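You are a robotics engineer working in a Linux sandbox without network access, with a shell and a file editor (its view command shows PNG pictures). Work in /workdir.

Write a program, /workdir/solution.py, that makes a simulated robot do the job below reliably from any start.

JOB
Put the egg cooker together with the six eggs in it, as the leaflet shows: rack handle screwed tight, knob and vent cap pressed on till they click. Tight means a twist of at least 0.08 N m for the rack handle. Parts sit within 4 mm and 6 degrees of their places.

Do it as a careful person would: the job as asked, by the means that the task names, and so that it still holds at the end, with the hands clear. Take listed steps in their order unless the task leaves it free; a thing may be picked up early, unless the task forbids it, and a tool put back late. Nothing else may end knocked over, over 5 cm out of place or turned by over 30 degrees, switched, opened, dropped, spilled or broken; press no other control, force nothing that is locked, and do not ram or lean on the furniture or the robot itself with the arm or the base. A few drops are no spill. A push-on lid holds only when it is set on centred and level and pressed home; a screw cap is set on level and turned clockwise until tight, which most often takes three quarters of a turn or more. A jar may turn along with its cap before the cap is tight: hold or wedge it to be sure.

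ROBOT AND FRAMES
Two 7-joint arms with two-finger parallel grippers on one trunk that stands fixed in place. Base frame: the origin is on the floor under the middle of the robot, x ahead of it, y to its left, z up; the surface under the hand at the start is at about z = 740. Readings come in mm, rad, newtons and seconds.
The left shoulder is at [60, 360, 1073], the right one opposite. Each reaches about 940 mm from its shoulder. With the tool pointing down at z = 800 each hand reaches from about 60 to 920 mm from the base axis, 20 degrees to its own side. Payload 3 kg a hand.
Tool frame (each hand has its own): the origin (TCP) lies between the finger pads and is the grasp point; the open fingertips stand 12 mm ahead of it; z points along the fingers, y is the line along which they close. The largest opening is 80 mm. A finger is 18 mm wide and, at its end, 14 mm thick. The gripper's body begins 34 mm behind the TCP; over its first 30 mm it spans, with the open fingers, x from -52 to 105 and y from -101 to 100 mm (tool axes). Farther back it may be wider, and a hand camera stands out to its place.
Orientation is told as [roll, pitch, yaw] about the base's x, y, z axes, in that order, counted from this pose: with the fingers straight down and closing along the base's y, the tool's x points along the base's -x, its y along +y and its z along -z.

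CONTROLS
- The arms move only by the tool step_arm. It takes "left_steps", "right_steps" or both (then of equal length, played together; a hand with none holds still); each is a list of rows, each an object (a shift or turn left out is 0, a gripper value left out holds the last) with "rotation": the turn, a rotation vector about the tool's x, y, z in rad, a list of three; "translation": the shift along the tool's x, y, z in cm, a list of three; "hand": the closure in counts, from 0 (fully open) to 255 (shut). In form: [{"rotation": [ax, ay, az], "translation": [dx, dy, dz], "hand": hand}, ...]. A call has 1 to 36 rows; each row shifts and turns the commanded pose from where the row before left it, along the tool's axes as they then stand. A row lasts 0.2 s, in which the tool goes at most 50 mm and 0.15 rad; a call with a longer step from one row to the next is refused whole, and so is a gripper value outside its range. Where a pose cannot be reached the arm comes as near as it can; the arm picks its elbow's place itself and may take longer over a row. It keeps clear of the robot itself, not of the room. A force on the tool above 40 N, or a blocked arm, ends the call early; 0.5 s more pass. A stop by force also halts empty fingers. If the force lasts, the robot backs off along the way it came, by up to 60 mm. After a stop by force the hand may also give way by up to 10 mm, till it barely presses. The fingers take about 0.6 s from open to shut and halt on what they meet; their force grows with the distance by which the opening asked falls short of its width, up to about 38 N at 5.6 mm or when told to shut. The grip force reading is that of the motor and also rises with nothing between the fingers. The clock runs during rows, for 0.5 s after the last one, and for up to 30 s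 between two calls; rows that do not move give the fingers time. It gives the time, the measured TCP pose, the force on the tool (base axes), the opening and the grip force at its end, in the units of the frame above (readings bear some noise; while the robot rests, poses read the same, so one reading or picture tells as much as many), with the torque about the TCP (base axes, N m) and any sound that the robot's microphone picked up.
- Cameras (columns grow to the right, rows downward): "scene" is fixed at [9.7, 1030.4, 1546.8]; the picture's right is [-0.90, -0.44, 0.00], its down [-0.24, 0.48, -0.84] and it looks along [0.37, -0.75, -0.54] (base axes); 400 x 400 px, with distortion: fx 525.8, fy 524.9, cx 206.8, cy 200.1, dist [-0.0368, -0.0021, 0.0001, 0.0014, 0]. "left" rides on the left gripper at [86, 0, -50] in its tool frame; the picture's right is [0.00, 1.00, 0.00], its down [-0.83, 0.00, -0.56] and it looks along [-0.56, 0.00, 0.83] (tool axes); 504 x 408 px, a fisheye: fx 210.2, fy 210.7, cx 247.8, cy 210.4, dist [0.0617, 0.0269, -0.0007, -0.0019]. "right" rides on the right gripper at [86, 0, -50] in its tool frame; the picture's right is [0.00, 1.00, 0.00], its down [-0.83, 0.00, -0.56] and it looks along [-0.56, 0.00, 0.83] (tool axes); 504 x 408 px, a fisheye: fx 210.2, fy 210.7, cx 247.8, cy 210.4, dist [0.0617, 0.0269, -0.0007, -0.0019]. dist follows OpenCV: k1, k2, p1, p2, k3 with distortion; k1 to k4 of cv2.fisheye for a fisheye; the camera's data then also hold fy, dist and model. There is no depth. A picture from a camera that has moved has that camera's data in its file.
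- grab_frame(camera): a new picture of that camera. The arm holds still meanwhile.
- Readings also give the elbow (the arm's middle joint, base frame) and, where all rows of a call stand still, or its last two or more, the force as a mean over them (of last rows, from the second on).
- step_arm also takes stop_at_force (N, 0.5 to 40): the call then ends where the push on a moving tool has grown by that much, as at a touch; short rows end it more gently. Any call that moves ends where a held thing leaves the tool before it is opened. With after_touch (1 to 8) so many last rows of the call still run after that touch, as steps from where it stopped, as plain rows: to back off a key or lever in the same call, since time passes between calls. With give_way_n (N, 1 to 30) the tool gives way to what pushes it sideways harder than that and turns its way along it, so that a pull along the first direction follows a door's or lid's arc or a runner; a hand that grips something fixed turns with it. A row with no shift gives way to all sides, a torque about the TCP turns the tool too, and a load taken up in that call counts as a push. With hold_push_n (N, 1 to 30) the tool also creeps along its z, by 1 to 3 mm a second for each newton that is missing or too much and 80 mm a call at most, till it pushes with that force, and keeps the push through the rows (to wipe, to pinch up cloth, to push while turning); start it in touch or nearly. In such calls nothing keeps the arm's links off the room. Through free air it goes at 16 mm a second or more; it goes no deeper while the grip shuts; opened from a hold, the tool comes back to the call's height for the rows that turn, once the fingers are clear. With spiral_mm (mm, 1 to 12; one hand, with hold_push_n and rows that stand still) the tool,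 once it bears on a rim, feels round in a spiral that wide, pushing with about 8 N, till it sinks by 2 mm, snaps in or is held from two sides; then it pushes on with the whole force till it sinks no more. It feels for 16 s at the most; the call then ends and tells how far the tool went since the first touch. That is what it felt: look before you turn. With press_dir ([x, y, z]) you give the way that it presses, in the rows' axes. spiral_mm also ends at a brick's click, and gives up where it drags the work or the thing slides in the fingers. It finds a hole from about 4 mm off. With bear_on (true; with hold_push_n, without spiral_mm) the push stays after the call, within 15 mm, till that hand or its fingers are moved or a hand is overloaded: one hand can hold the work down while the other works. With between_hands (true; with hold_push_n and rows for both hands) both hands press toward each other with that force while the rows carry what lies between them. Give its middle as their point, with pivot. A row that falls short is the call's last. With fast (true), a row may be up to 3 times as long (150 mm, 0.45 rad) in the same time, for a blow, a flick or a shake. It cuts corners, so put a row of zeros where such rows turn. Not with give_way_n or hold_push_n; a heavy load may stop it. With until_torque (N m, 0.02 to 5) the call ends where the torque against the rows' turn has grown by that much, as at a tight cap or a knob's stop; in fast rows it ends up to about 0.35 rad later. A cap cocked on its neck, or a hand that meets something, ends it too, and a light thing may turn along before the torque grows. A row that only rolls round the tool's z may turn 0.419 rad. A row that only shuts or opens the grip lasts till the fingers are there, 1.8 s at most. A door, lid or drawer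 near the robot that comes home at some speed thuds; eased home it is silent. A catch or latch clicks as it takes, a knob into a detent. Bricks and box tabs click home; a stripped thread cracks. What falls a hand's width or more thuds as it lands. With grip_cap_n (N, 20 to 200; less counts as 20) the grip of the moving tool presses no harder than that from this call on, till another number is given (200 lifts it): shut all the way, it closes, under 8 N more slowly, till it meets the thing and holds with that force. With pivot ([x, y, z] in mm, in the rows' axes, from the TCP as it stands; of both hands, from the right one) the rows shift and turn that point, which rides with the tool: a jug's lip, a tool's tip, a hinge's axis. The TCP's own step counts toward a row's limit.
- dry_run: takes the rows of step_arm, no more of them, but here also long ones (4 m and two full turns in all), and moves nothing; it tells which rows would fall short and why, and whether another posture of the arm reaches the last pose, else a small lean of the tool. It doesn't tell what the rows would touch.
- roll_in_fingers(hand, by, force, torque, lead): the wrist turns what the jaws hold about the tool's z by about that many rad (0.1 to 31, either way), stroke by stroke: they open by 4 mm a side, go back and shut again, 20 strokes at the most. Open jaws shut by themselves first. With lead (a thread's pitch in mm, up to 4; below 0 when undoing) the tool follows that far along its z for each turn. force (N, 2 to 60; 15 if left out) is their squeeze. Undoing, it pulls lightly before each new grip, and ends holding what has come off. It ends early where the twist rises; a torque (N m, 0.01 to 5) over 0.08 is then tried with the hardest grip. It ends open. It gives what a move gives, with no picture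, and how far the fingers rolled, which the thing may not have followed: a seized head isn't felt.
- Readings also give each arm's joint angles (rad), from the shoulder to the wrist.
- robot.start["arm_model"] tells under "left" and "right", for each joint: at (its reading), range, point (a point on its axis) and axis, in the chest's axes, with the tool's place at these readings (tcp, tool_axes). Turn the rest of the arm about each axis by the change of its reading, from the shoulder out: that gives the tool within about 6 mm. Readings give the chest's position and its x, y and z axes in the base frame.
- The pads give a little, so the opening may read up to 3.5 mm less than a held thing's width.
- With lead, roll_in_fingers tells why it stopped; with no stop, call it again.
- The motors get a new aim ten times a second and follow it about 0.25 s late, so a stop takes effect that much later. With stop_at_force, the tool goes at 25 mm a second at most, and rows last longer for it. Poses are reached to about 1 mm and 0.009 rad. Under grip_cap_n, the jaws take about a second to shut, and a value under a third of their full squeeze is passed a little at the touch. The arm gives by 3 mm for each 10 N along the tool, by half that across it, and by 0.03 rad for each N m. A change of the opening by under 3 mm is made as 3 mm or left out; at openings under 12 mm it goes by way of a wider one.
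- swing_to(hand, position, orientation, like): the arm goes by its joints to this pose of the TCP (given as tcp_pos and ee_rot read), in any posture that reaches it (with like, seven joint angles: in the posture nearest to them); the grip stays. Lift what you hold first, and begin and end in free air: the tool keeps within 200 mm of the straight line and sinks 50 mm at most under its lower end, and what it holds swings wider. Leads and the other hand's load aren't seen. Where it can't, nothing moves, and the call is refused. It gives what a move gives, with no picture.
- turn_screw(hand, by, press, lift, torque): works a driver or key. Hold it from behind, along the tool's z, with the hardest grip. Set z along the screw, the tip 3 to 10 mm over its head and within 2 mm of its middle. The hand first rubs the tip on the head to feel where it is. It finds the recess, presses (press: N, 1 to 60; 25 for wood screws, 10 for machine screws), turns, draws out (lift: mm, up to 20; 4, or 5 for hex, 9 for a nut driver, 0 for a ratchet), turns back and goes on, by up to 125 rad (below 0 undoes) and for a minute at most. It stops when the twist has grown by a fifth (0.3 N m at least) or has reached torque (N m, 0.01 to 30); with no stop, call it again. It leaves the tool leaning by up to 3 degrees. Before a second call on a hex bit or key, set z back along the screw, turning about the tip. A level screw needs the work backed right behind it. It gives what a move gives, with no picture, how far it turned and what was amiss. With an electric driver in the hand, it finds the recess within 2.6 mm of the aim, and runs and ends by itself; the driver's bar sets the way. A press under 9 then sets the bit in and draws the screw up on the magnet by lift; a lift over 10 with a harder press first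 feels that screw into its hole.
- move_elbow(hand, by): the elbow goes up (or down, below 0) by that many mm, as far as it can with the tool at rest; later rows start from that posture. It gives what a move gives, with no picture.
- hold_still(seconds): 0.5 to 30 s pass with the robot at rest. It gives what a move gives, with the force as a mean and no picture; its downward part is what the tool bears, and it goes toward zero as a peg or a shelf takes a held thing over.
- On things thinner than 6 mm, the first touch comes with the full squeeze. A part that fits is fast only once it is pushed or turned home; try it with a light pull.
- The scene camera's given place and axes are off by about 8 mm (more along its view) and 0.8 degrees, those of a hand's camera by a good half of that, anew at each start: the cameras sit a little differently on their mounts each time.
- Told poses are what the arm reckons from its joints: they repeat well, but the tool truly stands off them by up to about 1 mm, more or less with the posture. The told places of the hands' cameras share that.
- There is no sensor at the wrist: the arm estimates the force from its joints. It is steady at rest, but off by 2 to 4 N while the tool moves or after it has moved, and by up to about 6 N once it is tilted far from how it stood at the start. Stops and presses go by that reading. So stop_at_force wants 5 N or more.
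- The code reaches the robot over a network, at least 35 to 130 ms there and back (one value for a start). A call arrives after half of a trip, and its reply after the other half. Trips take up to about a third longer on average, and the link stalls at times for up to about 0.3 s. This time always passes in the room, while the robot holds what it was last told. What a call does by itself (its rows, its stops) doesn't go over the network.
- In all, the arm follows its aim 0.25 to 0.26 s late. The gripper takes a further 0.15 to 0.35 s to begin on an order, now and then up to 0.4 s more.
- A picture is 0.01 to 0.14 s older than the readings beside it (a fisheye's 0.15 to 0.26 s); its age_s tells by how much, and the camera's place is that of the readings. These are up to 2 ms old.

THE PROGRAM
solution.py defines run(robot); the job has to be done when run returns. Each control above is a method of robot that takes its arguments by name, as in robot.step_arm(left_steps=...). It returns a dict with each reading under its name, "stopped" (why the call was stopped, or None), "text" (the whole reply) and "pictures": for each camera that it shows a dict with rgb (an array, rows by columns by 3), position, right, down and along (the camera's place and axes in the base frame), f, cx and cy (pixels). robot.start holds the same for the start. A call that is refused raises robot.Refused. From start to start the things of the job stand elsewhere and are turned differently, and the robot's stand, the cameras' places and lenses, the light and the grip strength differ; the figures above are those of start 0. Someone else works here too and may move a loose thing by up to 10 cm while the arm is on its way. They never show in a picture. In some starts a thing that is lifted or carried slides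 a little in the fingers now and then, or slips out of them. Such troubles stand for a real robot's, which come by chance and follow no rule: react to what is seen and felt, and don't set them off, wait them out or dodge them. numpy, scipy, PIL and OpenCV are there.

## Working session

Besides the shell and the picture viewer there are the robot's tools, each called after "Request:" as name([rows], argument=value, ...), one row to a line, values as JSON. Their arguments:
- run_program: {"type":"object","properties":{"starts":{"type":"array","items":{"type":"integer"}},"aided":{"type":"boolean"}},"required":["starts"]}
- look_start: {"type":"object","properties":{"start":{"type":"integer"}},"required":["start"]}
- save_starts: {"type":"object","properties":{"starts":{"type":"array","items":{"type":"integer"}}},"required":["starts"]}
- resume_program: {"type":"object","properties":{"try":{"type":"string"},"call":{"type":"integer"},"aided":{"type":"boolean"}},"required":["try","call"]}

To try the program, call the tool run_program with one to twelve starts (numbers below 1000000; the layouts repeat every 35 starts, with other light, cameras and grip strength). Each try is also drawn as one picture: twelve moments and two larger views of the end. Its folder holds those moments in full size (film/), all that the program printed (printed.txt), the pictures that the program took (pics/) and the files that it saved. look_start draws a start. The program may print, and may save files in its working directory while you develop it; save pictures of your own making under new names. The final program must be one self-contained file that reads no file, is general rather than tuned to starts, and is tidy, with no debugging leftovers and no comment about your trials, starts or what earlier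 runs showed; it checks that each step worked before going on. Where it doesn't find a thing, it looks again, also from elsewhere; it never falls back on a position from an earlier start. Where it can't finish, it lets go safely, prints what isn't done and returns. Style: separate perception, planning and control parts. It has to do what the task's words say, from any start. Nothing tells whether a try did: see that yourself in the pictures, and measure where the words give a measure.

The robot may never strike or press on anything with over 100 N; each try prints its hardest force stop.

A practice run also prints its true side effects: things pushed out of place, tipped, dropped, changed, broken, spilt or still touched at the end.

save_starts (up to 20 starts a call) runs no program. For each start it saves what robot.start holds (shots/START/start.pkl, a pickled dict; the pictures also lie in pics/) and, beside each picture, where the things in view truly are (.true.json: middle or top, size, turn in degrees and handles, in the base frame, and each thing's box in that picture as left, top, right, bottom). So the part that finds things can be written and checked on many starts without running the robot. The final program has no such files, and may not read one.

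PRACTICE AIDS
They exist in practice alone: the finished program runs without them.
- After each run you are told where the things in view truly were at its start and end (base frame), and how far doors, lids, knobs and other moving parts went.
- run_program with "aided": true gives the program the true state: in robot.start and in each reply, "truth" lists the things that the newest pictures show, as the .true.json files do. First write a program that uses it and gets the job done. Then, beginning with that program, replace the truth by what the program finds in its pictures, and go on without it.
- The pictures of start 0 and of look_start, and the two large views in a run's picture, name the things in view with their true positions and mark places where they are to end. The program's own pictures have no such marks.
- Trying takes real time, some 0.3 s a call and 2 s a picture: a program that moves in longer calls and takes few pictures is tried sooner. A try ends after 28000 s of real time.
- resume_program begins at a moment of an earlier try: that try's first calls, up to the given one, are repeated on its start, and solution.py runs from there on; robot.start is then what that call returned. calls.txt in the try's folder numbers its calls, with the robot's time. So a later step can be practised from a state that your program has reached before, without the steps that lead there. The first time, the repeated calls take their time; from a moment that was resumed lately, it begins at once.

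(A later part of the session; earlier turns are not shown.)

```bash
cd /workdir; cat src/d_see4.py; cat src/c_parts.py
```

```text
COUNTS = {RACK: 1, BASE: 1, TIER: 1, LID: 1, CUP: 4, BEAKER: 1, HANDLE: 1, KNOB: 1, CAP: 1, EGG: 6}
WORK_AREA = (180, -600), (1000, 560)
SURE, LIKELY = 0.42, 0.25  # support from which a find is believed: at once, and after a closer look


class Scene:
    """What is known to be on the table."""

    def __init__(self):
        self.parts = []
        self.table = self.clutter = None  # maps of the table top and of the low things on it
        self.felt = None  # those of the low things that the fingers have met

    def of(self, shape):
        return [part for part in self.parts if part.shape is shape]

    def loose(self):
        """The parts that still lie about."""
        return [part for part in self.parts if part.shape in COUNTS and part.shape is not BASE and not part.on]

    def others(self, *parts):
        return [other for other in self.parts if other not in parts]

    def lacks(self, shape):
        return COUNTS[shape] - len(self.of(shape))

    def missing(self):
        return [shape for shape in COUNTS if self.lacks(shape) > 0]

    def move(self, part, pose):
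        """Notes a part's new pose; what it carries goes along."""
        for rider in self.parts:
            if rider.on is part:
                self.move(rider, pose @ part.pose.inverse() @ rider.pose)
        part.pose = pose

    def calibrate(self, views):
        """Learns the cameras' colours and mounts from the large parts, wherever they stand."""
        for mount in {id(view.mount): view.mount for view in views}.values():
            learn_table_tint([view for view in views if view.mount is mount])
        top, parts = TopView(views, *WORK_AREA, 5), []
        for shape in (RACK, BASE, TIER, LID, CUP):
            parts += [Part(shape, pose) for pose in top.places(shape, 0, COUNTS[shape], parts)]
        fit(views, parts, [on_table(part.shape, 8) for part in parts], spans=(10, 8, 6, 4, 3, 2), calibrate=True)
        self.parts = [part for part in parts if (support(views, part, parts) or 0) > 0.3]

    def refine(self, views):
        """Fits all parts and the cameras' mounts together; the pads tie each camera to its fingers."""
        fit(views + [view.of_hand() for view in views], self.parts + [Part(PADS, Pose())],
            [on_table(part.shape, 2) for part in self.parts] + [doubt(0, 0)], spans=(4, 3, 2, 2), calibrate=True)
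        for egg in self.of(EGG):
            egg.pose = egg.pose.raised(max(0, TABLE - egg.floor))

    def add_leaflet(self, views):
        """The leaflet stands behind the parts, and is in the way of the hands there."""
        nearest = np.median([part.middle[0] for part in self.parts]) + 50
        top = TopView(views, (nearest, WORK_AREA[0][1]), (1250, WORK_AREA[1][1]), 5)
        finds = best_finds(search(top, LEAFLET, self.parts), self.parts)
        log('leaflet', [(round(s, 2), p.middle.round()) for s, p in finds[:2]])  #DEV
        self.parts += [part for _, part in finds[:1]]

    def complete(self, views, needed):
        """Adds missing parts that rest on the table with the needed support; returns places for a closer look."""
        top, hints = TopView(views, *WORK_AREA, 2.5), []
        for shape in self.missing():
            wanted = self.lacks(shape)
            for score, part in best_finds(search(top, shape, self.parts, wanted), self.parts)[:wanted]:
                log('find', shape.name, round(score, 2), part.middle.round(1), round(part.pose.tilt, 2))  #DEV
                if score > needed:
                    self.parts.append(part)
                elif score > 0.1:
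                    hints.append(part.middle)
        return hints

    def guesses(self, views, shape, place):
        """Where a shape that was lost near a place may lie, on the table or on a large part; the likeliest first."""
        finds = search(TopView(views, *WORK_AREA, 2.5), shape, self.parts, self.lacks(shape), fallen=True)
        for carrier in self.parts:
            if carrier.shape.decks and any(unit(view.camera.p - carrier.middle)[2] > 0.65 for view in views):
                top = TopView(views, carrier.pose.p[:2] - 170, carrier.pose.p[:2] + 170, 2.5)
                for deck in carrier.shape.decks:
                    floor = carrier.pose.p[2] + deck - TABLE
                    finds += [(score, part) for score, part in search(top, shape, self.parts, -1, floor, fallen=True)
                              if carrier.distance(np.array([[*part.middle[:2], carrier.pose.p[2] + 8]]))[0] < 0]
        finds = [(score * (1 + math.exp(-np.linalg.norm((part.middle - place)[:2]) / 100)), part)
                 for score, part in finds if score > 0.08]
        log('guesses', shape.name, [(round(s, 2), p.middle.round(), round(np.degrees(p.pose.tilt))) for s, p in best_finds(finds, self.parts)[:4]])  #DEV
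        return [part for _, part in best_finds(finds, self.parts)]

    def _match(self, views, part, guess, doubts, reach, axes=np.eye(3)[:2]):
        """The support for the part's best pose near a guess in close pictures, and that pose."""
        found, others = Part(part.shape, guess), self.others(part)
        if reach:
            snap(views, found, others, reach, axes)
        fit(views, [found], [doubts], others, (4, 3, 2))
        return support(views, found, others, shaded=True) or 0, found.pose

    def locate(self, views, part, doubts, reach=10):
        """Corrects a part's pose from close pictures; tells whether they show it there, or None if it is hidden."""
        score, pose = self._match(views, part, part.pose, doubts, reach)
        log('  locate', part.shape.name, round(score, 2), (pose.to_world(part.shape.middle) - part.middle).round(1), np.degrees(turn_vector(pose.R @ part.pose.R.T)).round(1))  #DEV
        if score < (0.28 if part.shape.reach > 35 else 0.42):
            return False if exposure(views, part, self.others(part)) > 0.3 else None
        self.move(part, pose)
        return True

    def lies_otherwise(self, views, part):
        """Whether pictures that leave a doubt about the part's pose show it plainly at a different tilt."""
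        score = support(views, part, self.others(part), shaded=True) or 0
        if score > part.shape.plain:
            return False
        better, found = identify(views, part, self.others(part))
        log('  OTHERWISE', part.shape.name, round(score, 2), round(better, 2), round(np.degrees(found.pose.tilt)))  #DEV
        return better > max(part.shape.plain, score + 0.1) and abs(found.pose.tilt - part.pose.tilt) > 0.2

    def locate_held(self, view, part):
        """Corrects the pose of a part in the fingers.

        The more it would have slid, the clearer that has to show; most of all along the line of sight.
        """
        axes, sight, finds = view.hand.R, unit(part.middle - view.camera.p), [(0.3, part.pose)]
        slides = [(0, 1.3, 0.012, 0, 0), (8, 3, 0.012, 0, 0.1), (12, 4, (0.05, 0.2, 0.05), 0, 0.16)]
        slides += [(14, 4, 0.15, roll, 0.16) for roll in (-0.3, 0.3) if part.shape is EGG]
        for reach, shift, angle, roll, handicap in slides:
            start = part.pose.turned(turn(roll * axes[:, 0]), part.middle)
            score, pose = self._match([view], part, start, doubt((shift, 1, shift), angle, axes), reach, axes.T[::2])
            depth = abs((pose.to_world(part.shape.middle) - part.middle) @ sight)
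            finds.append((score - handicap - 0.025 * max(0, depth - 2), pose))
        was = Part(part.shape, part.pose)  #DEV
        part.pose = max(finds, key=lambda find: find[0])[1]
        log('  held', part.shape.name, np.round([f[0] for f in finds[1:]], 2), ((part.middle - was.middle) @ axes).round(1), (np.degrees(turn_vector(part.pose.R @ was.pose.R.T)) @ axes).round(1))  #DEV

    def lean_across(self, view, egg, goal):
        """What a picture can tell of an egg's lean in its hole: its turn about the level line of sight."""
        toward = unit((view.camera.p - egg.middle) * (1, 1, 0))
        pivot = goal.to_world(EGG.middle - UP * EGG_ROCKS)
        starts = (goal.turned(turn(toward * lean), pivot) for lean in (0, -0.17, 0.17))
        finds = (self._match([view], egg, start, rocking(EGG_ROCKS, 0.15, 0.5), 0) for start in starts)
        score, pose = max(finds, key=lambda find: find[0])
        log('  lean', round(score, 2), round(np.degrees(turn_vector(swing_between(UP, pose.axis)) @ toward), 1))  #DEV
        return (score > SURE) * turn_vector(swing_between(UP, pose.axis)) @ toward * toward

    def review(self, views):
        """Forgets loose parts that new pictures no longer show at their places."""
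        self.follow_cooker(views)
        for part in self.loose():
            above = [view for view in views
                     if unit(view.camera.p - part.middle)[2] > 0.8 and view.sees(part.middle[None])[0]]
            if above and self.locate(above, part, sliding(part.shape, 2), 6) is False:
                self.parts.remove(part)

    def stack(self):
        """The cooker's large parts as far as it is built, from the base up."""
        return sorted((part for part in self.parts if part.shape.decks and (part.on or part.shape is BASE)),
                      key=lambda part: part.pose.p[2])

    def follow_cooker(self, views):
        """Measures the cooker anew, and searches for it by its uppermost large part if it has been shifted."""
        base, top = self.stack()[0], self.stack()[-1]
        if self.locate(views, top, sliding(top.shape, 3)) is False:
            area = TopView(views, top.pose.p[:2] - 260, top.pose.p[:2] + 260, 5)
            finds = search(area, top.shape, self.loose(), floor=top.pose.p[2] - TABLE)
            for score, find in best_finds(finds, self.loose())[:1]:
                if score > SURE:
                    self.move(base, top.shape.alike_near(find.pose, top.pose) @ top.pose.inverse() @ base.pose)
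        if top.shape is RACK:
            self.locate(views, base, sliding(BASE, 3), 6)
            self.locate(views, top, sliding(RACK, 3), 6)


# -----------------------------------------------------------------------------
# The cooker's parts and the hand.  A part's y axis runs along its long side;
# the base's control panel lies on its -x side.
# -----------------------------------------------------------------------------

WELL, SHAFT = (-114.0, -40.0), (-111.0, 38.0)
EGG_HOLES = [(x, y) for y in (0, -60, 60) for x in (35, -35)]
EGG_ROCKS = 7.5  # an egg in its hole rocks about a point this far under its middle
EGG_TAPER = 0.04  # by which share an egg is wider toward its foot, and narrower toward its tip
CUP_HOLES = [(x, y) for x in (32.7, -32.7) for y in (-50, 50)]


def lip(z0, z1):
    """The low wall round the top of the base and of the tier."""
    return ([Prism((2, 82), 1, z0, z1, (x, 0)) for x in (-69, 69)]
            + [Prism((55, 2), 1, z0, z1, (0, y)) for y in (-96, 96)]
            + [Prism(3, 3, z0, z1, (x, y)) for x in (-63, 63) for y in (-90, 90)])


def egg_profile():
    angles = np.linspace(0.15, math.pi - 0.15, 15)
    return list(zip(21.3 * np.sin(angles) * (1 + EGG_TAPER * np.cos(angles)), 28 - 28.05 * np.cos(angles)))


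BASE = Shape(
    "base",
    [Prism((77, 104), 31, 0, 40.5), Prism((40, 74.5), 12.5, 0, 28, (-102.3, 0)), *lip(40, 56),
     Prism((5, 75), 1, 40, 47.5, (-72, 0)), Lathe([(2.8, 28), (2.8, 39)], -BRIGHT, SHAFT)],
    [Loop((66.6, 93.5), 20, 56, -BRIGHT), Loop((66.6, 93.5), 20, 40.7, BRIGHT),
     Loop((76.6, 103.4), 31, 47.6, BRIGHT + PALE / 2, keep=lambda p: p[:, 0] > -60),
     Loop((40, 74.1), 12.5, 28, BRIGHT + PALE / 2, (-101.6, 0), keep=lambda p: p[:, 0] < -84),
     circle(16.5, 28, -BRIGHT, WELL)],
    tint=(-0.15, 0.29, 0.3), symmetry=2 * math.pi, decks=(14, 28, 40))
RACK = Shape(
    "rack",
    [Prism((65, 92), 18, 0, 15), Lathe([(7.8, 19), (7.8, 41)], -BRIGHT), Lathe([(3, 41), (3, 51)], -TEAL)],
    [Loop((64.7, 91.5), 18, 19.6, TEAL + BRIGHT), *(circle(18.5, 19.6, -BRIGHT, at) for at in EGG_HOLES),
     *(circle(16, 15, -TEAL, at) for at in EGG_HOLES)],
    tint=(-0.67, 0.29, -0.15), symmetry=math.pi, decks=(5, 12, 19), bulk=[Prism((65, 92), 18, 0, 19)])
TIER = Shape(
    "upper tier",
    [Prism((75, 102), 28, 0, 88), *lip(88, 96), Lathe([(7.8, 88), (7.8, 118)], -BRIGHT)],
    [Loop((66.5, 93.4), 20, 96.4, -BRIGHT), Loop((74.7, 101.6), 28, 88.4, BRIGHT),
     *(circle(24.9, 88.5, -BRIGHT, at) for at in CUP_HOLES)],
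    tint=(-0.14, 0.2, 0.15), symmetry=math.pi, decks=(74, 88), hollow=True)
LID = Shape(
    "lid",
    [Prism((75, 102), 28, 0, 20), Prism((69, 96), 22, 20, 34), Prism((61.5, 88.7), 14.5, 34, 46),
     Lathe([(15.8, 46.4), (12.8, 50), (11.8, 50.5), (11.8, 70.3), (5.8, 70.3), (5.8, 77)], -BRIGHT)],
    [Loop((61.1, 88.1), 14.5, 47.2, BRIGHT), Loop((74.6, 101.5), 28, 18, PALE / 2 + TEAL / 2)],
    tint=(-0.2, 0.27, 0.05), plain=0.4, symmetry=math.pi, decks=(46,), hollow=True)
CUP = Shape("poaching cup", [Lathe([(19.3, 0), (21.5, 13.5), (27.5, 13.5), (28.3, 32)], RED)],
            [circle(25.8, 32, -BRIGHT)], tint=(0.39, -0.38, -0.6), fallen=(58.7, 87.5, 180))
KNOB = Shape("timer knob", [Lathe([(14.5, 0), (13, 18)], -BRIGHT)], [circle(3, 0, -BRIGHT)],
             tint=(-0.15, 0.19, -0.75), plain=0.55, fallen=(94.8, 180))
CAP = Shape("vent cap", [Lathe([(11.8, 0), (11.8, 12.4), (9.8, 14.7)], RED)], [circle(5.8, 0, -BRIGHT)],
            tint=(0.67, 0.13, -0.37), plain=0.6, fallen=(90, 180))
BEAKER = Shape("water beaker", [Lathe([(12.6, 0), (17, 66)], ANY)],
               [circle(14.6, 66, -BRIGHT), circle(17.2, 66, BRIGHT)],
               tint=(-0.08, 0.14, -0.3), plain=0.45, fallen=(86.2,))
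EGG = Shape("egg", [Lathe(egg_profile(), ANY)], tint=(0.02, -0.04, -0.1), plain=0.62, tilts=(0, 87))
HANDLE = Shape("rack handle", [Lathe([(7.9, 0), (6.8, 26.8), (13.7, 31.6), (13.7, 41.6), (12, 44)], ANY)],
               [circle(11.9, 44, BRIGHT)], tint=(-0.68, 0.23, -0.35), tilts=(0, 79), fallen=(180,))
LEAFLET = Shape("leaflet", [Prism((153, 210), 1, 0, 2)],
                [Loop((148.5, 210), 1, 2, BRIGHT + PALE, (-4.5, 0), keep=lambda p: p[:, 0] > 85, spacing=6)],
                tint=(-0.16, 0.23, 0.25), symmetry=2 * math.pi, tilts=(60,))

# The hand in the tool's axes.
CAMERA = np.array([86.0, 0.0, -50.0])
PALM = Prism((19, 101), 6, -60, -34)
HAND_BODY = [PALM, Prism((26, 102), 8, -106, -60), Prism((17, 18), 1, -80, -42, (-37, 0)),
             Prism((16, 18), 1, -82, -47, (89, 0)), Prism((26, 8), 1, -96, -68, (50, 0))]
# The edges of the dark pads of the fully open fingers, as the hand's camera sees them.
PADS = Shape("pads", [PALM], [Line(*np.multiply(line, (1, side, 1)), -BRIGHT) for side in (-1, 1) for line in (
    ((9, 41, 9), (9, 47, 9), (0, 0, 1)), ((9, 49, 7), (9, 49, -4), (0, 1, 0)),
    ((7, 49, -5.3), (-5, 49, -5.3), (0, 0, -1)), ((-9.5, 41, -5.3), (-9.5, 47, -5.3), (-1, 0, 0)))])


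def finger_solids(opening):
    sections = (((9, 7), 7, -8, 12), ((9.5, 7), 12, -19, -8), ((10.5, 10), 16, -34, -19))
    return [Prism(half, 1, z0, z1, (0, side * (opening / 2 + out)))
            for side in (-1, 1) for half, out, z0, z1 in sections]
```

```bash
cd /workdir; cat src/f_plan.py
```

```text
class Terrain:
    """A map of how high things stand on the table: what is over the map can be reached from above."""

    CELL, CORNER, SIZE = 1.5, np.array([60.0, -750.0]), (800, 1000)
    MARGINS = (0, 1.5, 3, 4.5, 6, 9, 12, 18)
    CLUTTER_HEIGHT = 20.0

    def __init__(self, parts, clutter=None, widest=18):
        heights = np.full(self.SIZE, -1e3, np.float32)
        if clutter is not None:
            heights[clutter] = TABLE + self.CLUTTER_HEIGHT
        for part in parts:
            skin = part.pose.to_world(part.shape.fine_skin)
            np.maximum.at(heights.ravel(), self.cell_of(skin), skin[:, 2].astype(np.float32))
        self.heights, self.grown = heights, {}
        for margin in (m for m in self.MARGINS if m <= widest):
            disc = cv2.getStructuringElement(cv2.MORPH_ELLIPSE, (2 * round(margin / self.CELL) + 1,) * 2)
            self.grown[margin] = np.maximum(cv2.dilate(heights, disc) + margin / 2, TABLE + 2).ravel()

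    @classmethod
    def cell_of(cls, points):
        rows, columns = (np.clip(((points[..., k] - cls.CORNER[k]) / cls.CELL + 0.5).astype(int), 0, cls.SIZE[k] - 1)
                         for k in (0, 1))
        return rows * cls.SIZE[1] + columns

    @classmethod
    def distances(cls, free):
        """For each cell, how far it is to the nearest cell that isn't free."""
        return cv2.distanceTransform(free.astype(np.uint8), cv2.DIST_L2, 5).ravel() * cls.CELL

    @classmethod
    def low_cells(cls, points):
        """A map of the cells round those of the points that are low enough to meet clutter."""
        cells = np.zeros(cls.SIZE, bool)
        cells.ravel()[cls.cell_of(points[points[:, 2] < TABLE + cls.CLUTTER_HEIGHT + 3])] = True
        return ndimage.binary_dilation(cells, iterations=3)

    def clearance(self, points):
        """For each set of points, the widest margin that it keeps from everything; -1 if it touches."""
        cells, result = self.cell_of(points), np.full(len(points), -1.0)
        left = np.arange(len(points))
        for margin, heights in self.grown.items():
            left = left[(points[left, :, 2] >= heights[cells[left]]).all(1)]
            result[left] = margin
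        return result

    def lack(self, points, margin=18):
        """By how much the points have to be raised to keep the margin."""
        return (self.grown[margin][self.cell_of(points)] - points[..., 2]).max()


BODY_SKIN = np.concatenate([solid.surface(8.0) for solid in HAND_BODY])
WRIST_SKIN = Lathe([(150, -270), (150, -200), (60, -160), (60, -106)]).surface(25.0)
BALL_SKIN = unit(Lathe([(4, -9), (8, -6), (10, 0)]).surface(2.5) - 0.5 * UP)


def hand_skin(opening):
    return np.concatenate([BODY_SKIN, *(solid.surface(4.0) for solid in finger_solids(opening))])


class Grip:
    """How a shape is taken: at one of the heights on its axis, with the fingers closing across that or aslant."""

    def __init__(self, heights, depths, width, force=200, slants=(0,)):
        self.heights, self.width, self.force = heights, width, force
        self.depths = depths  # how far ahead of the tool's centre the pads may meet it
        self.slants = slants  # in degrees; at 90 it is taken by its two ends
        self.wide = width + 11  # the opening for taking it
        self.loose = self.wide if slants[0] else width + 6  # and for letting it go

    def families(self, shape):
        """Poses of the hand in the part's frame, with their firmness, in groups that are alike for the part."""
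        slants = sorted({side * slant for side in (-1, 1) for slant in self.slants})
        leans = (0,) if self.slants is BY_ENDS else range(-20, 21, 10) if shape.symmetry else range(-150, 151, 10)
        yaws = np.radians(np.arange(0, 360, 10))
        for slant, lean, height, depth in itertools.product(slants, leans, self.heights, self.depths):
            R = Rotation.from_euler("yx", (lean, slant), degrees=True).as_matrix() @ FINGERS_DOWN
            firmness = -0.15 * (depth + abs(height - self.heights[0])) - 4 * (slant != 0)
            for family in yaws[::3, None] if shape.symmetry else [yaws]:
                yield firmness, [Pose(UP * height, about_z(yaw) @ R) @ Pose(-UP * depth) for yaw in family]


GRIPS = {
    KNOB: Grip((9, 12, 6), (3, 6, 8), 29),
    BEAKER: Grip((56, 60), (0, 5), 34, force=20),
    RACK: Grip((31,), (3, 6), 15.6),
    HANDLE: Grip((37,), (0, 3, 6, 8), 27.4),
    EGG: Grip((27,), (0, 3, 6), 42.6, force=20),
    TIER: Grip((106,), (0, 4), 15.6),
    CUP: Grip((25, 28, 19), (4, 7, 9), 56, force=20),
    LID: Grip((61,), (2, 5), 23.6),
    CAP: Grip((7, 9.5, 12, 4), (5, 8), 23.4),
}
# Grips that only serve to fetch a part out of an awkward place.
BY_ENDS = (80, 85, 90, 95, 100)
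SPARE_GRIPS = {
    KNOB: [Grip((9,), (3, 6), 18, slants=BY_ENDS)],
    BEAKER: [Grip((33,), (6, 10), 66, 20, BY_ENDS)],
    HANDLE: [Grip((22,), (3, 6), 44.5, slants=BY_ENDS), Grip((12,), (0, 4), 15),
             Grip((37,), (3, 6, 8), 29, slants=(20, 40))],
    EGG: [Grip((28,), (0, 4), 56, 20, BY_ENDS), Grip((28,), (3,), 54, 20, (60, 70)),
          Grip((28,), (3,), 46.5, 20, (30,))],
    CUP: [Grip((16,), (17, 21), 32, 20, BY_ENDS)],
    CAP: [Grip((7.3,), (3, 6), 14.7, slants=BY_ENDS)],
}


class Stop:
    """A pose of the hand at a part, and what speaks for it."""

    def __init__(self, hand, part_pose, grip, clearance, bonus=0):
        self.hand, self.part_pose, self.clearance = hand, part_pose, clearance
        self.grip = grip  # none where the fingertips only bear on the part
        lean = math.acos(np.clip(-hand.axis[2], -1, 1))
        self.merit = 10 * (1 - math.exp(-clearance / 4)) - 3 * lean - 6 * abs(hand.R[2, 1]) + bonus

    @property
    def grasp(self):
        """The hand's pose in the part's frame."""
        return self.part_pose.inverse() @ self.hand


class Move:
    """A plan for taking a part and setting it down."""

    def __init__(self, part, arm, pick, place, merit):
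        self.part, self.arm, self.pick, self.place, self.merit = part, arm, pick, place, merit
        self.clearance = min(pick.clearance, place.clearance)
        self.seat = None  # none where the part is only moved on the table


class Planner:
    """Chooses the arm and the hand's poses for taking a part and for setting it down.

    Where a method takes arms, they come as a map from each arm to a bonus for using it.
    """

    def __init__(self, part, others, clutter):
        self.part = part
        self.terrain = Terrain(others, clutter)
        self._own, self._picks = {}, {}

    def stops(self, grasps, poses, grip, taking, firmness=0):
        """Those of the grasps, each of the part at the pose beside it, in which the hand touches nothing."""
        opening, most_lean = (grip.wide, math.radians(55)) if taking else (grip.loose, math.radians(95))
        hands = ((pose @ grasp, pose) for grasp, pose in zip(grasps, poses))
        usable = [(hand, pose) for hand, pose in hands
                  if -hand.axis[2] > math.cos(most_lean) and abs(hand.R[2, 1]) < 0.45]
        if not usable:
            return []
        skin = hand_skin(opening)
        points = np.array([hand.to_world(skin) for hand, _ in usable], np.float32)
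        return [Stop(hand, pose, grip, clearance, firmness + 4 * self._in_sight(hand, pose))
                for (hand, pose), clearance, cloud in zip(usable, self.terrain.clearance(points), points)
                if clearance > 0 and self._passes_part(cloud, pose, 1.5 if taking else 0)]

    def _in_sight(self, hand, pose):
        """Whether the camera of the hand, a little over its stop, has a free view of the part at the pose."""
        middle = pose.to_world(self.part.shape.middle)
        ray = unit(hand.raised(35).to_world(CAMERA) - middle)
        line = middle + (self.part.shape.radius + np.arange(0, 60, 6))[:, None] * ray
        return ray[2] > 0.2 and self.terrain.lack(line, 0) < -5

    def _passes_part(self, points, pose, margin):
        """Whether the points can come straight down to where they are, past the part at the pose."""
        heading = pose.yaw if self.part.shape.symmetry else math.atan2(pose.axis[1], pose.axis[0])
        centred = Pose([600, 0, TABLE + 100]) @ Pose.flat(*pose.p, heading).inverse()
        key = tuple(np.round(centred.R @ pose.axis * 40))
        if key not in self._own:
            self._own[key] = Terrain([Part(self.part.shape, centred @ pose)], widest=1.5)
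        return self._own[key].lack(centred.to_world(points), margin) <= 0

    def best(self, kinematics, stops, near=None):
        """The best of the stops that the arm reaches without touching anything, and its merit."""
        def merit(stop):
            yaw = kinematics.split(stop.hand)[1]
            usual = kinematics.bearing(stop.hand.p) if near is None else kinematics.split(near)[1]
            reach = np.linalg.norm((stop.hand.p - kinematics.shoulder)[:2])
            return stop.merit - 0.4 * abs(yaw - usual) - (max(0, abs(reach - 530) - 100) / 120) ** 2

        def touches(joints, swing):
            centres, radii = kinematics.balls(joints, swing)
            return self.terrain.lack(centres[:, None] + radii[:, None, None] * BALL_SKIN, 6) > 0

        best = -math.inf, None
        for value, stop in sorted(((merit(stop), stop) for stop in stops), key=lambda pair: -pair[0]):
            if value <= best[0]:
                break
            joints = kinematics.reach(stop.hand)
            if joints is None or kinematics.solve(stop.hand.raised(70), joints) is None or touches(joints, 0):
                continue
            # The arm picks its elbow's place itself, and the wrist swings with that.
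            value -= 8 * (touches(joints, -0.6) or touches(joints, 0.6))
            if value > best[0]:
                best = value, stop
        return best

    def picks(self, spare):
        """Stops that take the part, in groups that hold it alike; by its usual grip, or also by the spare ones."""
        shape = self.part.shape
        for grip in [GRIPS[shape], *(SPARE_GRIPS.get(shape, ()) if spare else ())]:
            if grip not in self._picks:
                self._picks[grip] = [self.stops(grasps, itertools.repeat(self.part.pose), grip, True, firmness)
                                     for firmness, grasps in grip.families(shape)]
            yield from filter(None, self._picks[grip])

    def places(self, grasp, grip, goal):
        """Stops that set the part down at the goal, turned in any way that leaves it looking the same."""
        turns = np.arange(0, 2 * math.pi - 1e-6, self.part.shape.symmetry or math.pi / 18)
        return self.stops(itertools.repeat(grasp), [goal @ Pose(R=about_z(a)) for a in turns], grip, taking=False)

    def transfer(self, arms, goal, spare=False):
        """The best move that takes the part to the goal, or None."""
        options = []
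        for picks in self.picks(spare):
            places = self.places(picks[0].grasp, picks[0].grip, goal)
            if places:
                options.append((max(s.merit for s in picks) + max(s.merit for s in places), picks, places))
        best = None
        for bound, picks, places in sorted(options, key=lambda option: -option[0]):
            for arm, bonus in arms.items():
                if best is None or bound + bonus > best.merit:
                    first, pick = self.best(arm.kinematics, picks)
                    second, place = self.best(arm.kinematics, places, pick.hand) if pick else (first, None)
                    if place and (best is None or bonus + first + second > best.merit):
                        best = Move(self.part, arm, pick, place, bonus + first + second)
        return best

    def any_picks(self, arms):
        """For each arm that can take the part in some way, the merit of its best way, the arm and the stop."""
        picks = [stop for group in self.picks(spare=True) for stop in group]
        bests = [(*self.best(arm.kinematics, picks), arm) for arm in arms]
        return sorted(((value + arms[arm], arm, stop) for value, stop, arm in bests if stop), key=lambda b: -b[0])

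    def open_spots(self, pose, table, away_from=None, count=6):
        """Open places of the table for the part at a pose on it, the best first: for each, its poses there."""
        part = Part(self.part.shape, pose)
        footprint = part.skin[::1 + len(part.shape.skin) // 500] - part.middle
        inland, bare, low = (Terrain.distances(free) for free in
                             (table, self.terrain.heights < TABLE, self.terrain.heights < TABLE + 25))
        spots = np.mgrid[280:780:15, -450:451:15, 0:1].reshape(3, -1).T
        effort = (np.linalg.norm((spots - part.middle)[:, :2], axis=1) / (4 if part.shape is EGG else 25)
                  + np.maximum(np.linalg.norm(np.abs(spots) - (0, 200, 0), axis=1) - 620, 0) / 2)
        turns = [about_z(yaw) for yaw in np.radians(range(0, 360, 30))]
        merits = []
        for R in turns:
            points = spots[:, None] + footprint @ R.T
            cells = Terrain.cell_of(points)
            merit = np.minimum(low[cells].min(1), 100) - effort
            if away_from is not None:
                merit += 2 * np.minimum(np.linalg.norm((points - away_from.middle)[..., :2], axis=2).min(1), 130)
            merits.append(np.where((inland[cells].min(1) > 15) & (bare[cells].min(1) > 12), merit, -np.inf))
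        merits, best = np.array(merits), np.max(merits, 0)
        for _ in range(count):
            index = np.argmax(best)
            if best[index] > -np.inf:
                yield [part.pose.turned(R, part.middle).shifted((spots[index] - part.middle) * (1, 1, 0))
                       for R, merit in zip(turns, merits[:, index]) if merit > best[index] - 15]
            best[np.linalg.norm(spots - spots[index], axis=1) < 70] = -np.inf

    def shifts(self, arms, table, away_from=None):
        """Moves that take the part to open places of the table, the best first.

        It is set down as it will rest there or, if the hand can't do that, as it lies now.  For one that lies on
        its side there is a move for each of several headings.
        """
        part, picks, found = self.part, self.any_picks(arms), False
        for pose in (part.shape.settled(part.pose), part.pose.raised(TABLE + 3 - part.floor)):
            for poses in self.open_spots(pose, table, away_from) if picks and not found else ():
                for group in np.array_split(poses, 4 if math.sin(pose.tilt) > 0.5 else 1):
                    for first, arm, pick in picks:
                        places = self.stops(itertools.repeat(pick.grasp), group, pick.grip, taking=False)
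                        second, place = self.best(arm.kinematics, places, pick.hand)
                        if place and place.clearance >= 4.5:
                            found = True
                            yield Move(part, arm, pick, place, first + second)
                            break

    def turn_overs(self, arms, table):
        """Moves that stand a lying part up on the table, or lay one that is upside down on its side.

        Unless a tall part is to stand, it may be let go a little short of that and tips the rest of the way.
        """
        shape = self.part.shape
        tilt = 0 if self.part.pose.tilt < 2.4 else min(shape.all_tilts, key=lambda tilt: abs(tilt - math.pi / 2))
        tips = tilt > 0 or shape.height < 2 * shape.radius
        for drop, short in itertools.product((0, 8, 18), (0, 0.2, 0.35)) if tips else ((0, 0), (8, 0)):
            pose = Pose.flat(*self.part.middle[:2], TABLE + drop) @ shape.resting(tilt + short)
            for poses in self.open_spots(pose, table, count=2):
                moves = (self.transfer(arms, pose, spare=True) for pose in poses[::3 if tilt + short else 12])
                yield from filter(None, moves)

    def drags(self, arms, table):
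        """Moves that draw the part toward the open under the tips of the shut fingers, the best first."""
        part, free = self.part, table & (self.terrain.heights < TABLE)
        room, skin, points = Terrain.distances(free) - Terrain.distances(~free), hand_skin(0), part.skin
        top = points[points[:, 2] > points[:, 2].max() - 0.5].mean(0)

        def openness(way):
            return sum(np.percentile(room[Terrain.cell_of(points + share * way)], 5) for share in (0.25, 0.5, 1))

        ways = sorted((40 * about_z(yaw)[:, 0] for yaw in np.radians(range(0, 360, 20))), key=openness, reverse=True)
        for way in (way for way in ways if openness(way) > openness(0 * way) + 10):
            hands = [Pose(top + 12 * UP, hand_turn(yaw)) for yaw in np.radians(range(0, 360, 10))]
            swept = np.array([np.concatenate([hand.to_world(skin) + share * way for share in (0, 0.5, 1)])
                              for hand in hands])
            stops = [Stop(hand, part.pose, None, clearance, 3 * abs(hand.R[:, 1] @ unit(way)))
                     for hand, clearance in zip(hands, self.terrain.clearance(swept)) if clearance > 0]
            for arm in sorted(arms, key=lambda arm: np.linalg.norm(top - arm.kinematics.shoulder)):
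                merit, start = self.best(arm.kinematics, stops)
                if start:
                    end = Stop(start.hand.shifted(way), part.pose.shifted(way), None, start.clearance)
                    yield Move(part, arm, start, end, merit)


def camera_at(place, yaw, pitch):
    """The hand's pose that puts its camera at the place."""
    R = hand_turn(yaw, pitch)
    return Pose(np.asarray(place, float) - R @ CAMERA, R)


def lookouts(kinematics, terrain, place, height):
    """Poses of the hand for two pictures of a place, from different sides and that high over the table."""
    poses = []
    for side in (-0.8, 0.8):
        yaw = kinematics.bearing(place) + side
        for back, pitch in [(back, 0.1) for back in range(80, 320, 30)] + [(30, 0.5), (-30, 0.7)]:
            pose = camera_at(place * (1, 1, 0) + UP * (TABLE + height) - about_z(yaw)[:, 0] * back, yaw, pitch)
            pose = pose.raised(max(0, 25 + terrain.lack(pose.to_world(hand_skin(80)))))
            if kinematics.reach(pose) is not None:
                poses.append(pose)
                break
    return poses


def close_ups(kinematics, terrain, part, lowest):
    """Poses of the hand for four close pictures of a part: from above, and from sides as far apart as may be."""
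    middle, reach = part.middle, part.shape.reach
    skin, options = np.concatenate([hand_skin(80), WRIST_SKIN]), []
    stances = [(0.1, 0), (0.5, 0), (0.9, 0), (0.1, 0.5), (-0.5, 0.7), (0.9, -0.3)]
    for side, (back, pitch) in itertools.product((-2, -1, 0, 1, 2), stances):
        yaw = kinematics.middle_yaw(middle) + side
        pose = camera_at(middle + (85 + reach) * (UP - back * about_z(yaw)[:, 0]), yaw, pitch)
        points = pose.to_world(skin)
        pose = pose.raised(max(0, terrain.lack(points), lowest - points[:, 2].min()))
        if kinematics.reach(pose) is not None:
            eye = pose.to_world(CAMERA)
            hidden = terrain.lack(np.linspace(middle + reach * unit(eye - middle), eye, 20), 0) > 0
            cost = hidden + np.linalg.norm(eye - middle) / 500 + abs(side) / 50 + abs(pitch) / 2
            options.append((pose, unit(eye - middle), cost))
    chosen = []
    while options and len(chosen) < 4:
        gains = [min((np.linalg.norm(ray - other) for _, other, _ in chosen), default=ray[2]) - cost
                 for _, ray, cost in options]
        chosen.append(options.pop(np.argmax(gains)))
    return sorted((pose for pose, _, _ in chosen), key=lambda pose: kinematics.split(pose)[1])


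def high_route(kinematics, start, end, skin, terrain):
    """Poses above start and above end, between which the hand's skin passes over everything in an arc."""
    shares = np.linspace(0, 1, 2 * kinematics.steps_between(start, end, 30, arc=True) + 1)
    clouds = [pose.to_world(skin) - UP * pose.p[2] for pose in kinematics.between(start, end, shares, arc=True)]
    level = 12 + max(max(terrain.lack(cloud), TABLE + Terrain.CLUTTER_HEIGHT - cloud[:, 2].min()) for cloud in clouds)
    return [pose.raised(max(0, level - pose.p[2])) for pose in (start, end)]


class LowRoute:
    """A way for a hand with a load that leads round things rather than over them, and rises only where it has to,
    so that a part that slips doesn't fall far.  The skins of hand and load are given in the tool's axes."""

    FLOOR = TABLE + Terrain.CLUTTER_HEIGHT + 10
    CELL = 10.0

    def __init__(self, kinematics, start, end, hand, load, terrain, table):
        self.kinematics, self.start, self.end, self.terrain, self.table = kinematics, start, end, terrain, table
        self.load, self.skin = load, np.concatenate([hand, load])

    def _poses(self, shares):
        return self.kinematics.between(self.start, self.end, shares)

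    def _shares(self, places):
        """How much of its turn the hand has made at each place; it turns least near the ends."""
        behind, ahead = (np.sum((places - pose.p[:2]) ** 2, -1) + 1e-6 for pose in (self.start, self.end))
        return behind / (behind + ahead)

    def _levels(self, places, R, skin, margin):
        """How high the tool has to be over each place to keep the margin."""
        points = skin @ R.T
        heights = self.terrain.grown[margin][Terrain.cell_of(places[:, None] + points[:, :2])]
        return np.maximum((heights + 3 - points[:, 2]).max(1), self.FLOOR - points[:, 2].min())

    def _risks(self, places):
        """For each place, the tool's level and what a millimetre of the way costs there."""
        levels, risks, reaches = np.zeros((3, len(places)))
        stages = np.round(self._shares(places) * 24)
        ground = cv2.erode(self.terrain.heights, np.ones((25, 25))).ravel()[Terrain.cell_of(places)].clip(TABLE)
        for stage, pose in enumerate(self._poses(np.linspace(0, 1, 25))):
            here = stages == stage
            for margin in (18, 9):
                levels[here] = self._levels(places[here], pose.R, self.skin[::7], margin)
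                excess = levels[here] + (self.load @ pose.R[2]).min() - self.FLOOR
                harm = np.tanh(excess.clip(0) / 20) + 2 * np.tanh((excess + TABLE - ground[here]).clip(0) / 20)
                risks[here] += 0.5 + (2 if margin == 9 else 0.5) * harm
            wrists = np.column_stack([places[here], levels[here]]) - WRIST * pose.axis
            reaches[here] = np.linalg.norm((wrists - self.kinematics.shoulder)[:, :2], axis=1)
        beyond = (reaches > max(720, *reaches[:2])) | (reaches < min(330, *reaches[:2]))
        near_edge = np.clip(1 - Terrain.distances(self.table)[Terrain.cell_of(places)] / 70, 0, 1)
        return levels, risks + 12 * near_edge + 100 * beyond

    def _track(self):
        """Places on the table along the cheapest way, smoothed."""
        ends = np.array([self.start.p[:2], self.end.p[:2]])
        low, high = ends.min(0) - 140, ends.max(0) + 140
        places = np.vstack([ends, np.mgrid[low[0]:high[0]:self.CELL, low[1]:high[1]:self.CELL].reshape(2, -1).T])
        levels, risks = self._risks(places)
        links = cKDTree(places).query_pairs(1.5 * self.CELL, output_type="ndarray")
        lengths = np.linalg.norm(np.diff(np.column_stack([places, levels])[links], axis=1)[:, 0], axis=1)
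        graph = csr_matrix(((lengths + 0.01) * risks[links].mean(1), links.T), shape=(len(places),) * 2)
        following, chain = csgraph.dijkstra(graph, False, 1, return_predecessors=True)[1], [0]
        while chain[-1] != 1:
            chain.append(following[chain[-1]])
        track = places[chain]
        track[1:-1] = ndimage.uniform_filter1d(track, 3, axis=0)[1:-1]
        return track

    def poses(self):
        """Poses along the way, at most 20 mm apart across the table; the first and last are over start and end."""
        track = self._track()
        shares = np.maximum.accumulate([0, *self._shares(track[1:-1]), 1])
        turning = np.diff(shares) * self.kinematics.steps_between(self.start, self.end, math.inf)
        gone = np.cumsum([0, *np.maximum(np.linalg.norm(np.diff(track, axis=0), axis=1) / 20, turning)])
        marks = np.linspace(0, gone[-1], 3 * math.ceil(gone[-1]) + 1)
        stations = np.column_stack([np.interp(marks, gone, values) for values in (*track.T, shares)])
        turns = [pose.R for pose in self._poses(stations[:, 2])]
        levels = np.concatenate([self._levels(s[None, :2], R, self.skin, 9) for s, R in zip(stations, turns)])
        levels = ndimage.maximum_filter1d(levels, 5, mode="nearest")
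        way = [Pose([*station[:2], level], R) for station, level, R in zip(stations, levels, turns)][::3]
        way[-1] = max(way[-1], self.end, key=lambda pose: pose.p[2])
        return way
```

```bash
cd /workdir; cat src/g_ctl.py; cat dev/p1.py; cat dev/dbg.py; cat dev/final.py
```

```text
# =============================================================================
# Control
# =============================================================================

class Trouble(Exception):
    """A step went otherwise than planned; the job looks again and tries anew."""

    def __init__(self, message, place=None):
        super().__init__(message)
        self.place = place  # where to look, if not at the hand


class Shift(Trouble):
    """A part was seen a little off its known place; it is enough to plan anew."""


class DeadEnd(Trouble):
    """The part whose turn it is can't be found or can't be got at."""


class Arm:
    """Moves one arm and keeps its newest readings."""

    FULL_OPENING = 80.2

    def __init__(self, robot, side):
        self.robot, self.side = robot, side
        self.kinematics = Kinematics(side, robot.start)
        self.mount = Mount()
        self.reply = robot.start
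        self.shortfalls = 0  # how often it has failed to get somewhere since a part was last moved
        self.rest = Pose([400, 520 * self.kinematics.sign, TABLE + 340], FINGERS_DOWN)

    def _reading(self, name):
        return self.reply[f"{self.side}_{name}"]

    @property
    def pose(self):
        return Pose(self._reading("tcp_pos"),
                    Rotation.from_euler("xyz", self._reading("ee_rot")).as_matrix() @ FINGERS_DOWN)

    @property
    def opening(self):
        return self._reading("width")

    @property
    def joints(self):
        return np.array(self._reading("joint angles"))

    @property
    def emptied(self):
        """Whether the last move ended because what the fingers held has left them."""
        return "left the tool" in str(self.reply.get("stopped"))

    def call(self, control, **arguments):
        try:
            self.reply = getattr(self.robot, control)(**arguments)
        except self.robot.Refused as refusal:
            raise Trouble(f"the {self.side} arm refused a move: {refusal}") from refusal
        if "leant on" in self.reply["text"]:
            self.kinematics.barred.append(self.pose)
        if self.emptied:
            raise Trouble(f"the {self.side} hand has lost its hold")
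        return self.reply

    def play(self, rows, **options):
        """Runs rows of step_arm; tells why they were stopped, or None."""
        for first in range(0, len(rows), 36):
            stopped = self.call("step_arm", **{f"{self.side}_steps": rows[first:first + 36]}, **options)["stopped"]
            if stopped:
                return stopped
        return None

    def rows(self, start, end, stride, arc=False):
        """Rows that lead from one pose to another, with at most stride mm in each."""
        count = self.kinematics.steps_between(start, end, stride, arc)
        poses = [start] + self.kinematics.between(start, end, np.arange(1, count + 1) / count, arc)
        steps = [a.inverse() @ b for a, b in zip(poses, poses[1:])]
        return [{"translation": (step.p / 10).tolist(), "rotation": turn_vector(step.R).tolist()} for step in steps]

    def miss(self, pose):
        return np.linalg.norm(self.pose.p - pose.p)

    def height_over(self, pose):
        return self.pose.p[2] - pose.p[2]

    def counts(self, opening):
        return int(np.clip(round(255 * (1 - opening / self.FULL_OPENING)), 0, 255))

    def move(self, pose, stride=20, **options):
        """Goes straight to the pose and comes to rest; tells why it was stopped, or None."""
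        return self.play(self.rows(self.pose, pose, stride) + [{}], **options)

    def hop(self, way, end, stride, opening=None):
        """Goes up, along the way and down to the end; the fingers go to the opening as the way begins."""
        rise = self.rows(self.pose, way[0], 25) + [{}] if self.miss(way[0]) > 1 else []
        across = [row for leg in zip(way, way[1:]) for row in self.rows(*leg, stride, arc=True)]
        if opening is not None:
            across[0]["hand"] = self.counts(opening)
        fall = [{}] + self.rows(way[-1], end, 25) if way[-1].p[2] - end.p[2] > 1 else []
        stopped = self.play(rise + across + fall + [{}])
        if not stopped and 2 < self.miss(end) < 15:
            stopped = self.move(end)
        if stopped or self.miss(end) > 5:
            self.shortfalls += 1
            raise Trouble(stopped or f"the {self.side} arm fell short")

    def feel_to(self, pose, stride, force):
        """Goes to the pose unless something is in the way; tells whether it got there."""
        for _ in range(3):
            before = self.pose
            if not self.move(pose, stride, stop_at_force=force):
                self.shortfalls += self.miss(pose) > 3
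                return self.miss(pose) <= 3
            if self.miss(before) < 2:
                break
        return False

    def touch_down(self, pose):
        """Goes down slowly till it meets something, which it expects at the pose; tells how high over that it is."""
        for _ in range(2):
            self.move(pose.raised(-5), 1.5, stop_at_force=5)
            if self.height_over(pose) < 2:
                break
        return self.height_over(pose)

    def press(self, force, spiral=None):
        """Pushes straight down, feeling round for a hole first if a spiral is given; tells whether it clicked."""
        options = {"spiral_mm": spiral} if spiral else {}
        self.play([{}] * 6, hold_push_n=force, press_dir=(self.pose.R.T @ -UP).tolist(), **options)
        return any(sound in str(self.reply.get("heard")) for sound in ("snap", "click"))

    def roll(self, angle, torque):
        """Screws what is between the fingers; tells how far they rolled and whether the torque was reached."""
        rolled = 0
        while rolled < abs(angle) - 1:
            reply = self.call("roll_in_fingers", hand=self.side, by=math.copysign(min(abs(angle) - rolled, 30), angle),
                              force=15, torque=torque, lead=math.copysign(1.0, angle))
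            rolled += abs(reply["fingers rolled"])
            if reply["stopped"] or abs(reply["fingers rolled"]) < 1:
                break
        return rolled, "torque" in str(self.reply["stopped"])

    @property
    def twisted(self):
        """Whether the elbow has drifted far from where the planning takes it to be."""
        return abs(self.joints[2]) > 1.0

    def swing_to_rest(self):
        """Swings the arm by its joints, from free air, to its place of rest with the elbow up."""
        self.call("swing_to", hand=self.side, position=self.rest.p.tolist(), orientation=[0, 0, 0],
                  like=self.kinematics.solve(self.rest).tolist())

    def set_opening(self, opening, **options):
        self.play([{"hand": self.counts(opening)}], **options)

    def look(self):
        picture = self.robot.grab_frame(camera=self.side)["pictures"][self.side]
        return View(picture, self.pose, self.opening, self.mount)
exec(open('/workdir/dev/lib.py').read())
import re
def aims(d):
    """(view, scene, part, shot) for each look at a held part over a seat."""
    L=open(d+'/log.txt').read().split('\n'); want={}
    for i,l in enumerate(L):
        m=re.match(r'>   held (.*?) \[(.*?)\] \[(.*?)\] \[(.*?)\]',l)
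        if m: want[int(L[i-1].split()[2])]=(m.group(1),np.array(m.group(3).split(),float),np.array(m.group(4).split(),float))
    out=[]
    for vs,p,o,rec,sh in locs(d):
        i=rec['views'][0][0]
        if len(vs)==1 and i in want:
            name,shift,ang=want.pop(i); v=vs[0]; sc=Scene(); sc.parts=o+[p]
            part=min((q for q in sc.parts if q.shape.name==name),key=lambda q:np.linalg.norm(q.middle-v.hand.p))
            part.pose=part.pose.turned(turn(-v.hand.R@np.radians(ang)),part.middle).shifted(-v.hand.R@shift)
            out.append((i,v,sc,part,sh))
    return out
def hyps(v,sc,part):
    axes=v.hand.R; res=[]
    H=[(0,0,1.3,0.012,0),(0,8,3,0.012,0),(0,12,4,(0.05,0.2,0.05),0),(14,8,4,(0.1,0.2,0.05),0)]
    for drop,reach,shift,angle,roll in H:
        start=part.pose.turned(turn(roll*axes[:,0]),part.middle).raised(-drop)
        s,pose=sc._match([v],part,start,doubt((shift,1,shift),angle,axes),reach,axes.T[::2])
        res.append((s,pose.to_world(part.shape.middle)))
    return res
if __name__=='__main__':
  for d in sys.argv[1:]:
    for i,v,sc,part,sh in aims(d):
        r=hyps(v,sc,part); T=[np.array(t['centre']) for t in sh.get('truth') or []]
        t=min(T,key=lambda c:np.linalg.norm(c-part.middle)) if T else part.middle
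        print(d[5:],i,part.shape.name.split()[-1],np.round([x[0] for x in r],2),'true',((t-part.middle)@v.hand.R).round(1),'drop',((r[-1][1]-part.middle)@v.hand.R).round(1),flush=True)

import pickle as _pk, time as _tm
class Spy:
    """Logs each call and keeps each picture."""
    def __init__(s,robot):
        s._r=robot; s.start=robot.start; s.Refused=robot.Refused; s.f=open('log.txt','w'); s.n=0; s.shots=[]; s.last=dict(robot.start); s.tag=''
    def log(s,*a): print(*a,file=s.f,flush=True)
    def __getattr__(s,name):
        def f(**k):
            s.n+=1
            try: r=getattr(s._r,name)(**k)
            except Exception as e:
                s.log('#%d'%s.n,name,'EXC',e); raise
            if name=='grab_frame':
                c=k['camera']; p=dict(r['pictures'][c]); p.update(cam=c,tag=s.tag,call=s.n,truth=r.get('truth'),t=s.last['time_s'])
                if c!='scene': p.update(tcp=s.last[c+'_tcp_pos'],ee=s.last[c+'_ee_rot'],width=s.last[c+'_width'],joints=s.last[c+'_joint angles'])
                s.shots.append(p); s.log('#%d'%s.n,'shot',len(s.shots)-1,c,s.tag)
            elif name=='dry_run': s.log('#%d'%s.n,'dry',r['text'])
            else:
                s.last=r; h=k.get('hand') or ('left' if 'left_steps' in k else 'right' if 'right_steps' in k else getattr(s,'h','left')); s.h=h
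                o={a:b for a,b in k.items() if not a.endswith('_steps') and a!='hand'}
                ex=[(a,b) for a,b in r.items() if a not in ('text','truth','pictures','stopped','time_s','arm_model') and not a.startswith(('left_','right_','chest')) and 'joints allow' not in a and not a.startswith('stopped in')]
                s.log('#%d'%s.n,name[:4],h[0],len(k.get(h+'_steps',[])),o or '','t%.1f'%r['time_s'],r[h+'_tcp_pos'],[round(float(np.degrees(a)),1) for a in r[h+'_ee_rot']],'F',r[h+'_ft_force'],'w',r[h+'_width'],'g',r[h+'_gripper_force'],(r['stopped'] or '').replace('; the commanded pose now lies on the row\'s line, as far along as the tool got','').replace('the force on the tool changed by as much as was asked','touch'),ex or '')
            return r
        return f
    def save(s): _pk.dump(s.shots,open('shots.pkl','wb'))

_SPY=None; _LOCS=[]
_vi=View.__init__
def _vinit(s,*a):
    _vi(s,*a); s.idx=len(_SPY.shots)-1
View.__init__=_vinit
_loc=Scene.locate
def _locate(s,views,part,*a,**k):
    _LOCS.append(dict(views=[(v.idx,v.mount.error.copy(),v.mount.table_tint.copy()) for v in views],parts=[(p.shape.name,p.pose.p,p.pose.R) for p in s.parts],i=s.parts.index(part),a=a,k=k))
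    return _loc(s,views,part,*a,**k)
Scene.locate=_locate
_EXAM=[]
def log(*a):
    if a[0]=='EXAMINED':
        vs,g,o=a[-1]; a=a[:-1]
        _EXAM.append(dict(views=[(v.idx,v.mount.error.copy(),v.mount.table_tint.copy()) for v in vs],parts=[(p.shape.name,p.pose.p,p.pose.R) for p in [g]+o],i=0,out=a))
    if _SPY: _SPY.log('>',*a)
_run=run
def run(robot):
    global _SPY
    np.set_printoptions(precision=2,suppress=True,linewidth=200,legacy='1.25')
    _SPY=Spy(robot)
    try: _run(_SPY)
    except Exception:
        import traceback; _SPY.log(traceback.format_exc()); print(traceback.format_exc()[-300:])
    finally: _SPY.save(); _pk.dump(_LOCS,open('locs.pkl','wb')); _pk.dump(_EXAM,open('exam.pkl','wb'))
import glob,ast,re,sys,collections
src=''.join(open(f).read() for f in sorted(glob.glob('/workdir/src/[a-h]_*.py')))
lines=[l for l in src.split('\n') if '#DEV' not in l]; out='\n'.join(lines)
open(sys.argv[1] if len(sys.argv)>1 else '/workdir/solution.py','w').write(out)
tree=ast.parse(out)
for i,l in enumerate(lines,1):
    if len(l)>120: print('long',i,len(l),l.strip()[:70])
    if l!=l.rstrip(): print('trailing',i)
    if 'log(' in l and 'np.log(' not in l and 'math.log(' not in l: print('log',i,l)
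for f in ast.walk(tree):
    if isinstance(f,ast.FunctionDef):
        st={n.id for n in ast.walk(f) if isinstance(n,ast.Name) and isinstance(n.ctx,ast.Store)}|{a.arg for a in f.args.args}
        ld={n.id for n in ast.walk(f) if isinstance(n,ast.Name) and isinstance(n.ctx,ast.Load)}
        u=st-ld-{'_','self','cls'}
        if u: print('unused',f.name,f.lineno,u)
words=collections.Counter(re.findall(r'\w+',out))
defs=[n.name for n in ast.walk(tree) if isinstance(n,(ast.FunctionDef,ast.ClassDef))]+[t.id for n in tree.body if isinstance(n,ast.Assign) for x in n.targets for t in ast.walk(x) if isinstance(t,ast.Name)]
defs+=[n.attr for n in ast.walk(tree) if isinstance(n,ast.Attribute) and isinstance(n.ctx,ast.Store)]+[a.asname or a.name for n in tree.body if isinstance(n,(ast.Import,ast.ImportFrom)) for a in n.names]
print('once',sorted({d for d in defs if words[d]<2 and not d.startswith('__')}))
stores={n.attr for n in ast.walk(tree) if isinstance(n,ast.Attribute) and isinstance(n.ctx,ast.Store)}-{n.attr for n in ast.walk(tree) if isinstance(n,ast.Attribute) and isinstance(n.ctx,ast.Load)}
print('never read',stores); print(len(lines),'lines',len(out),'bytes')
```

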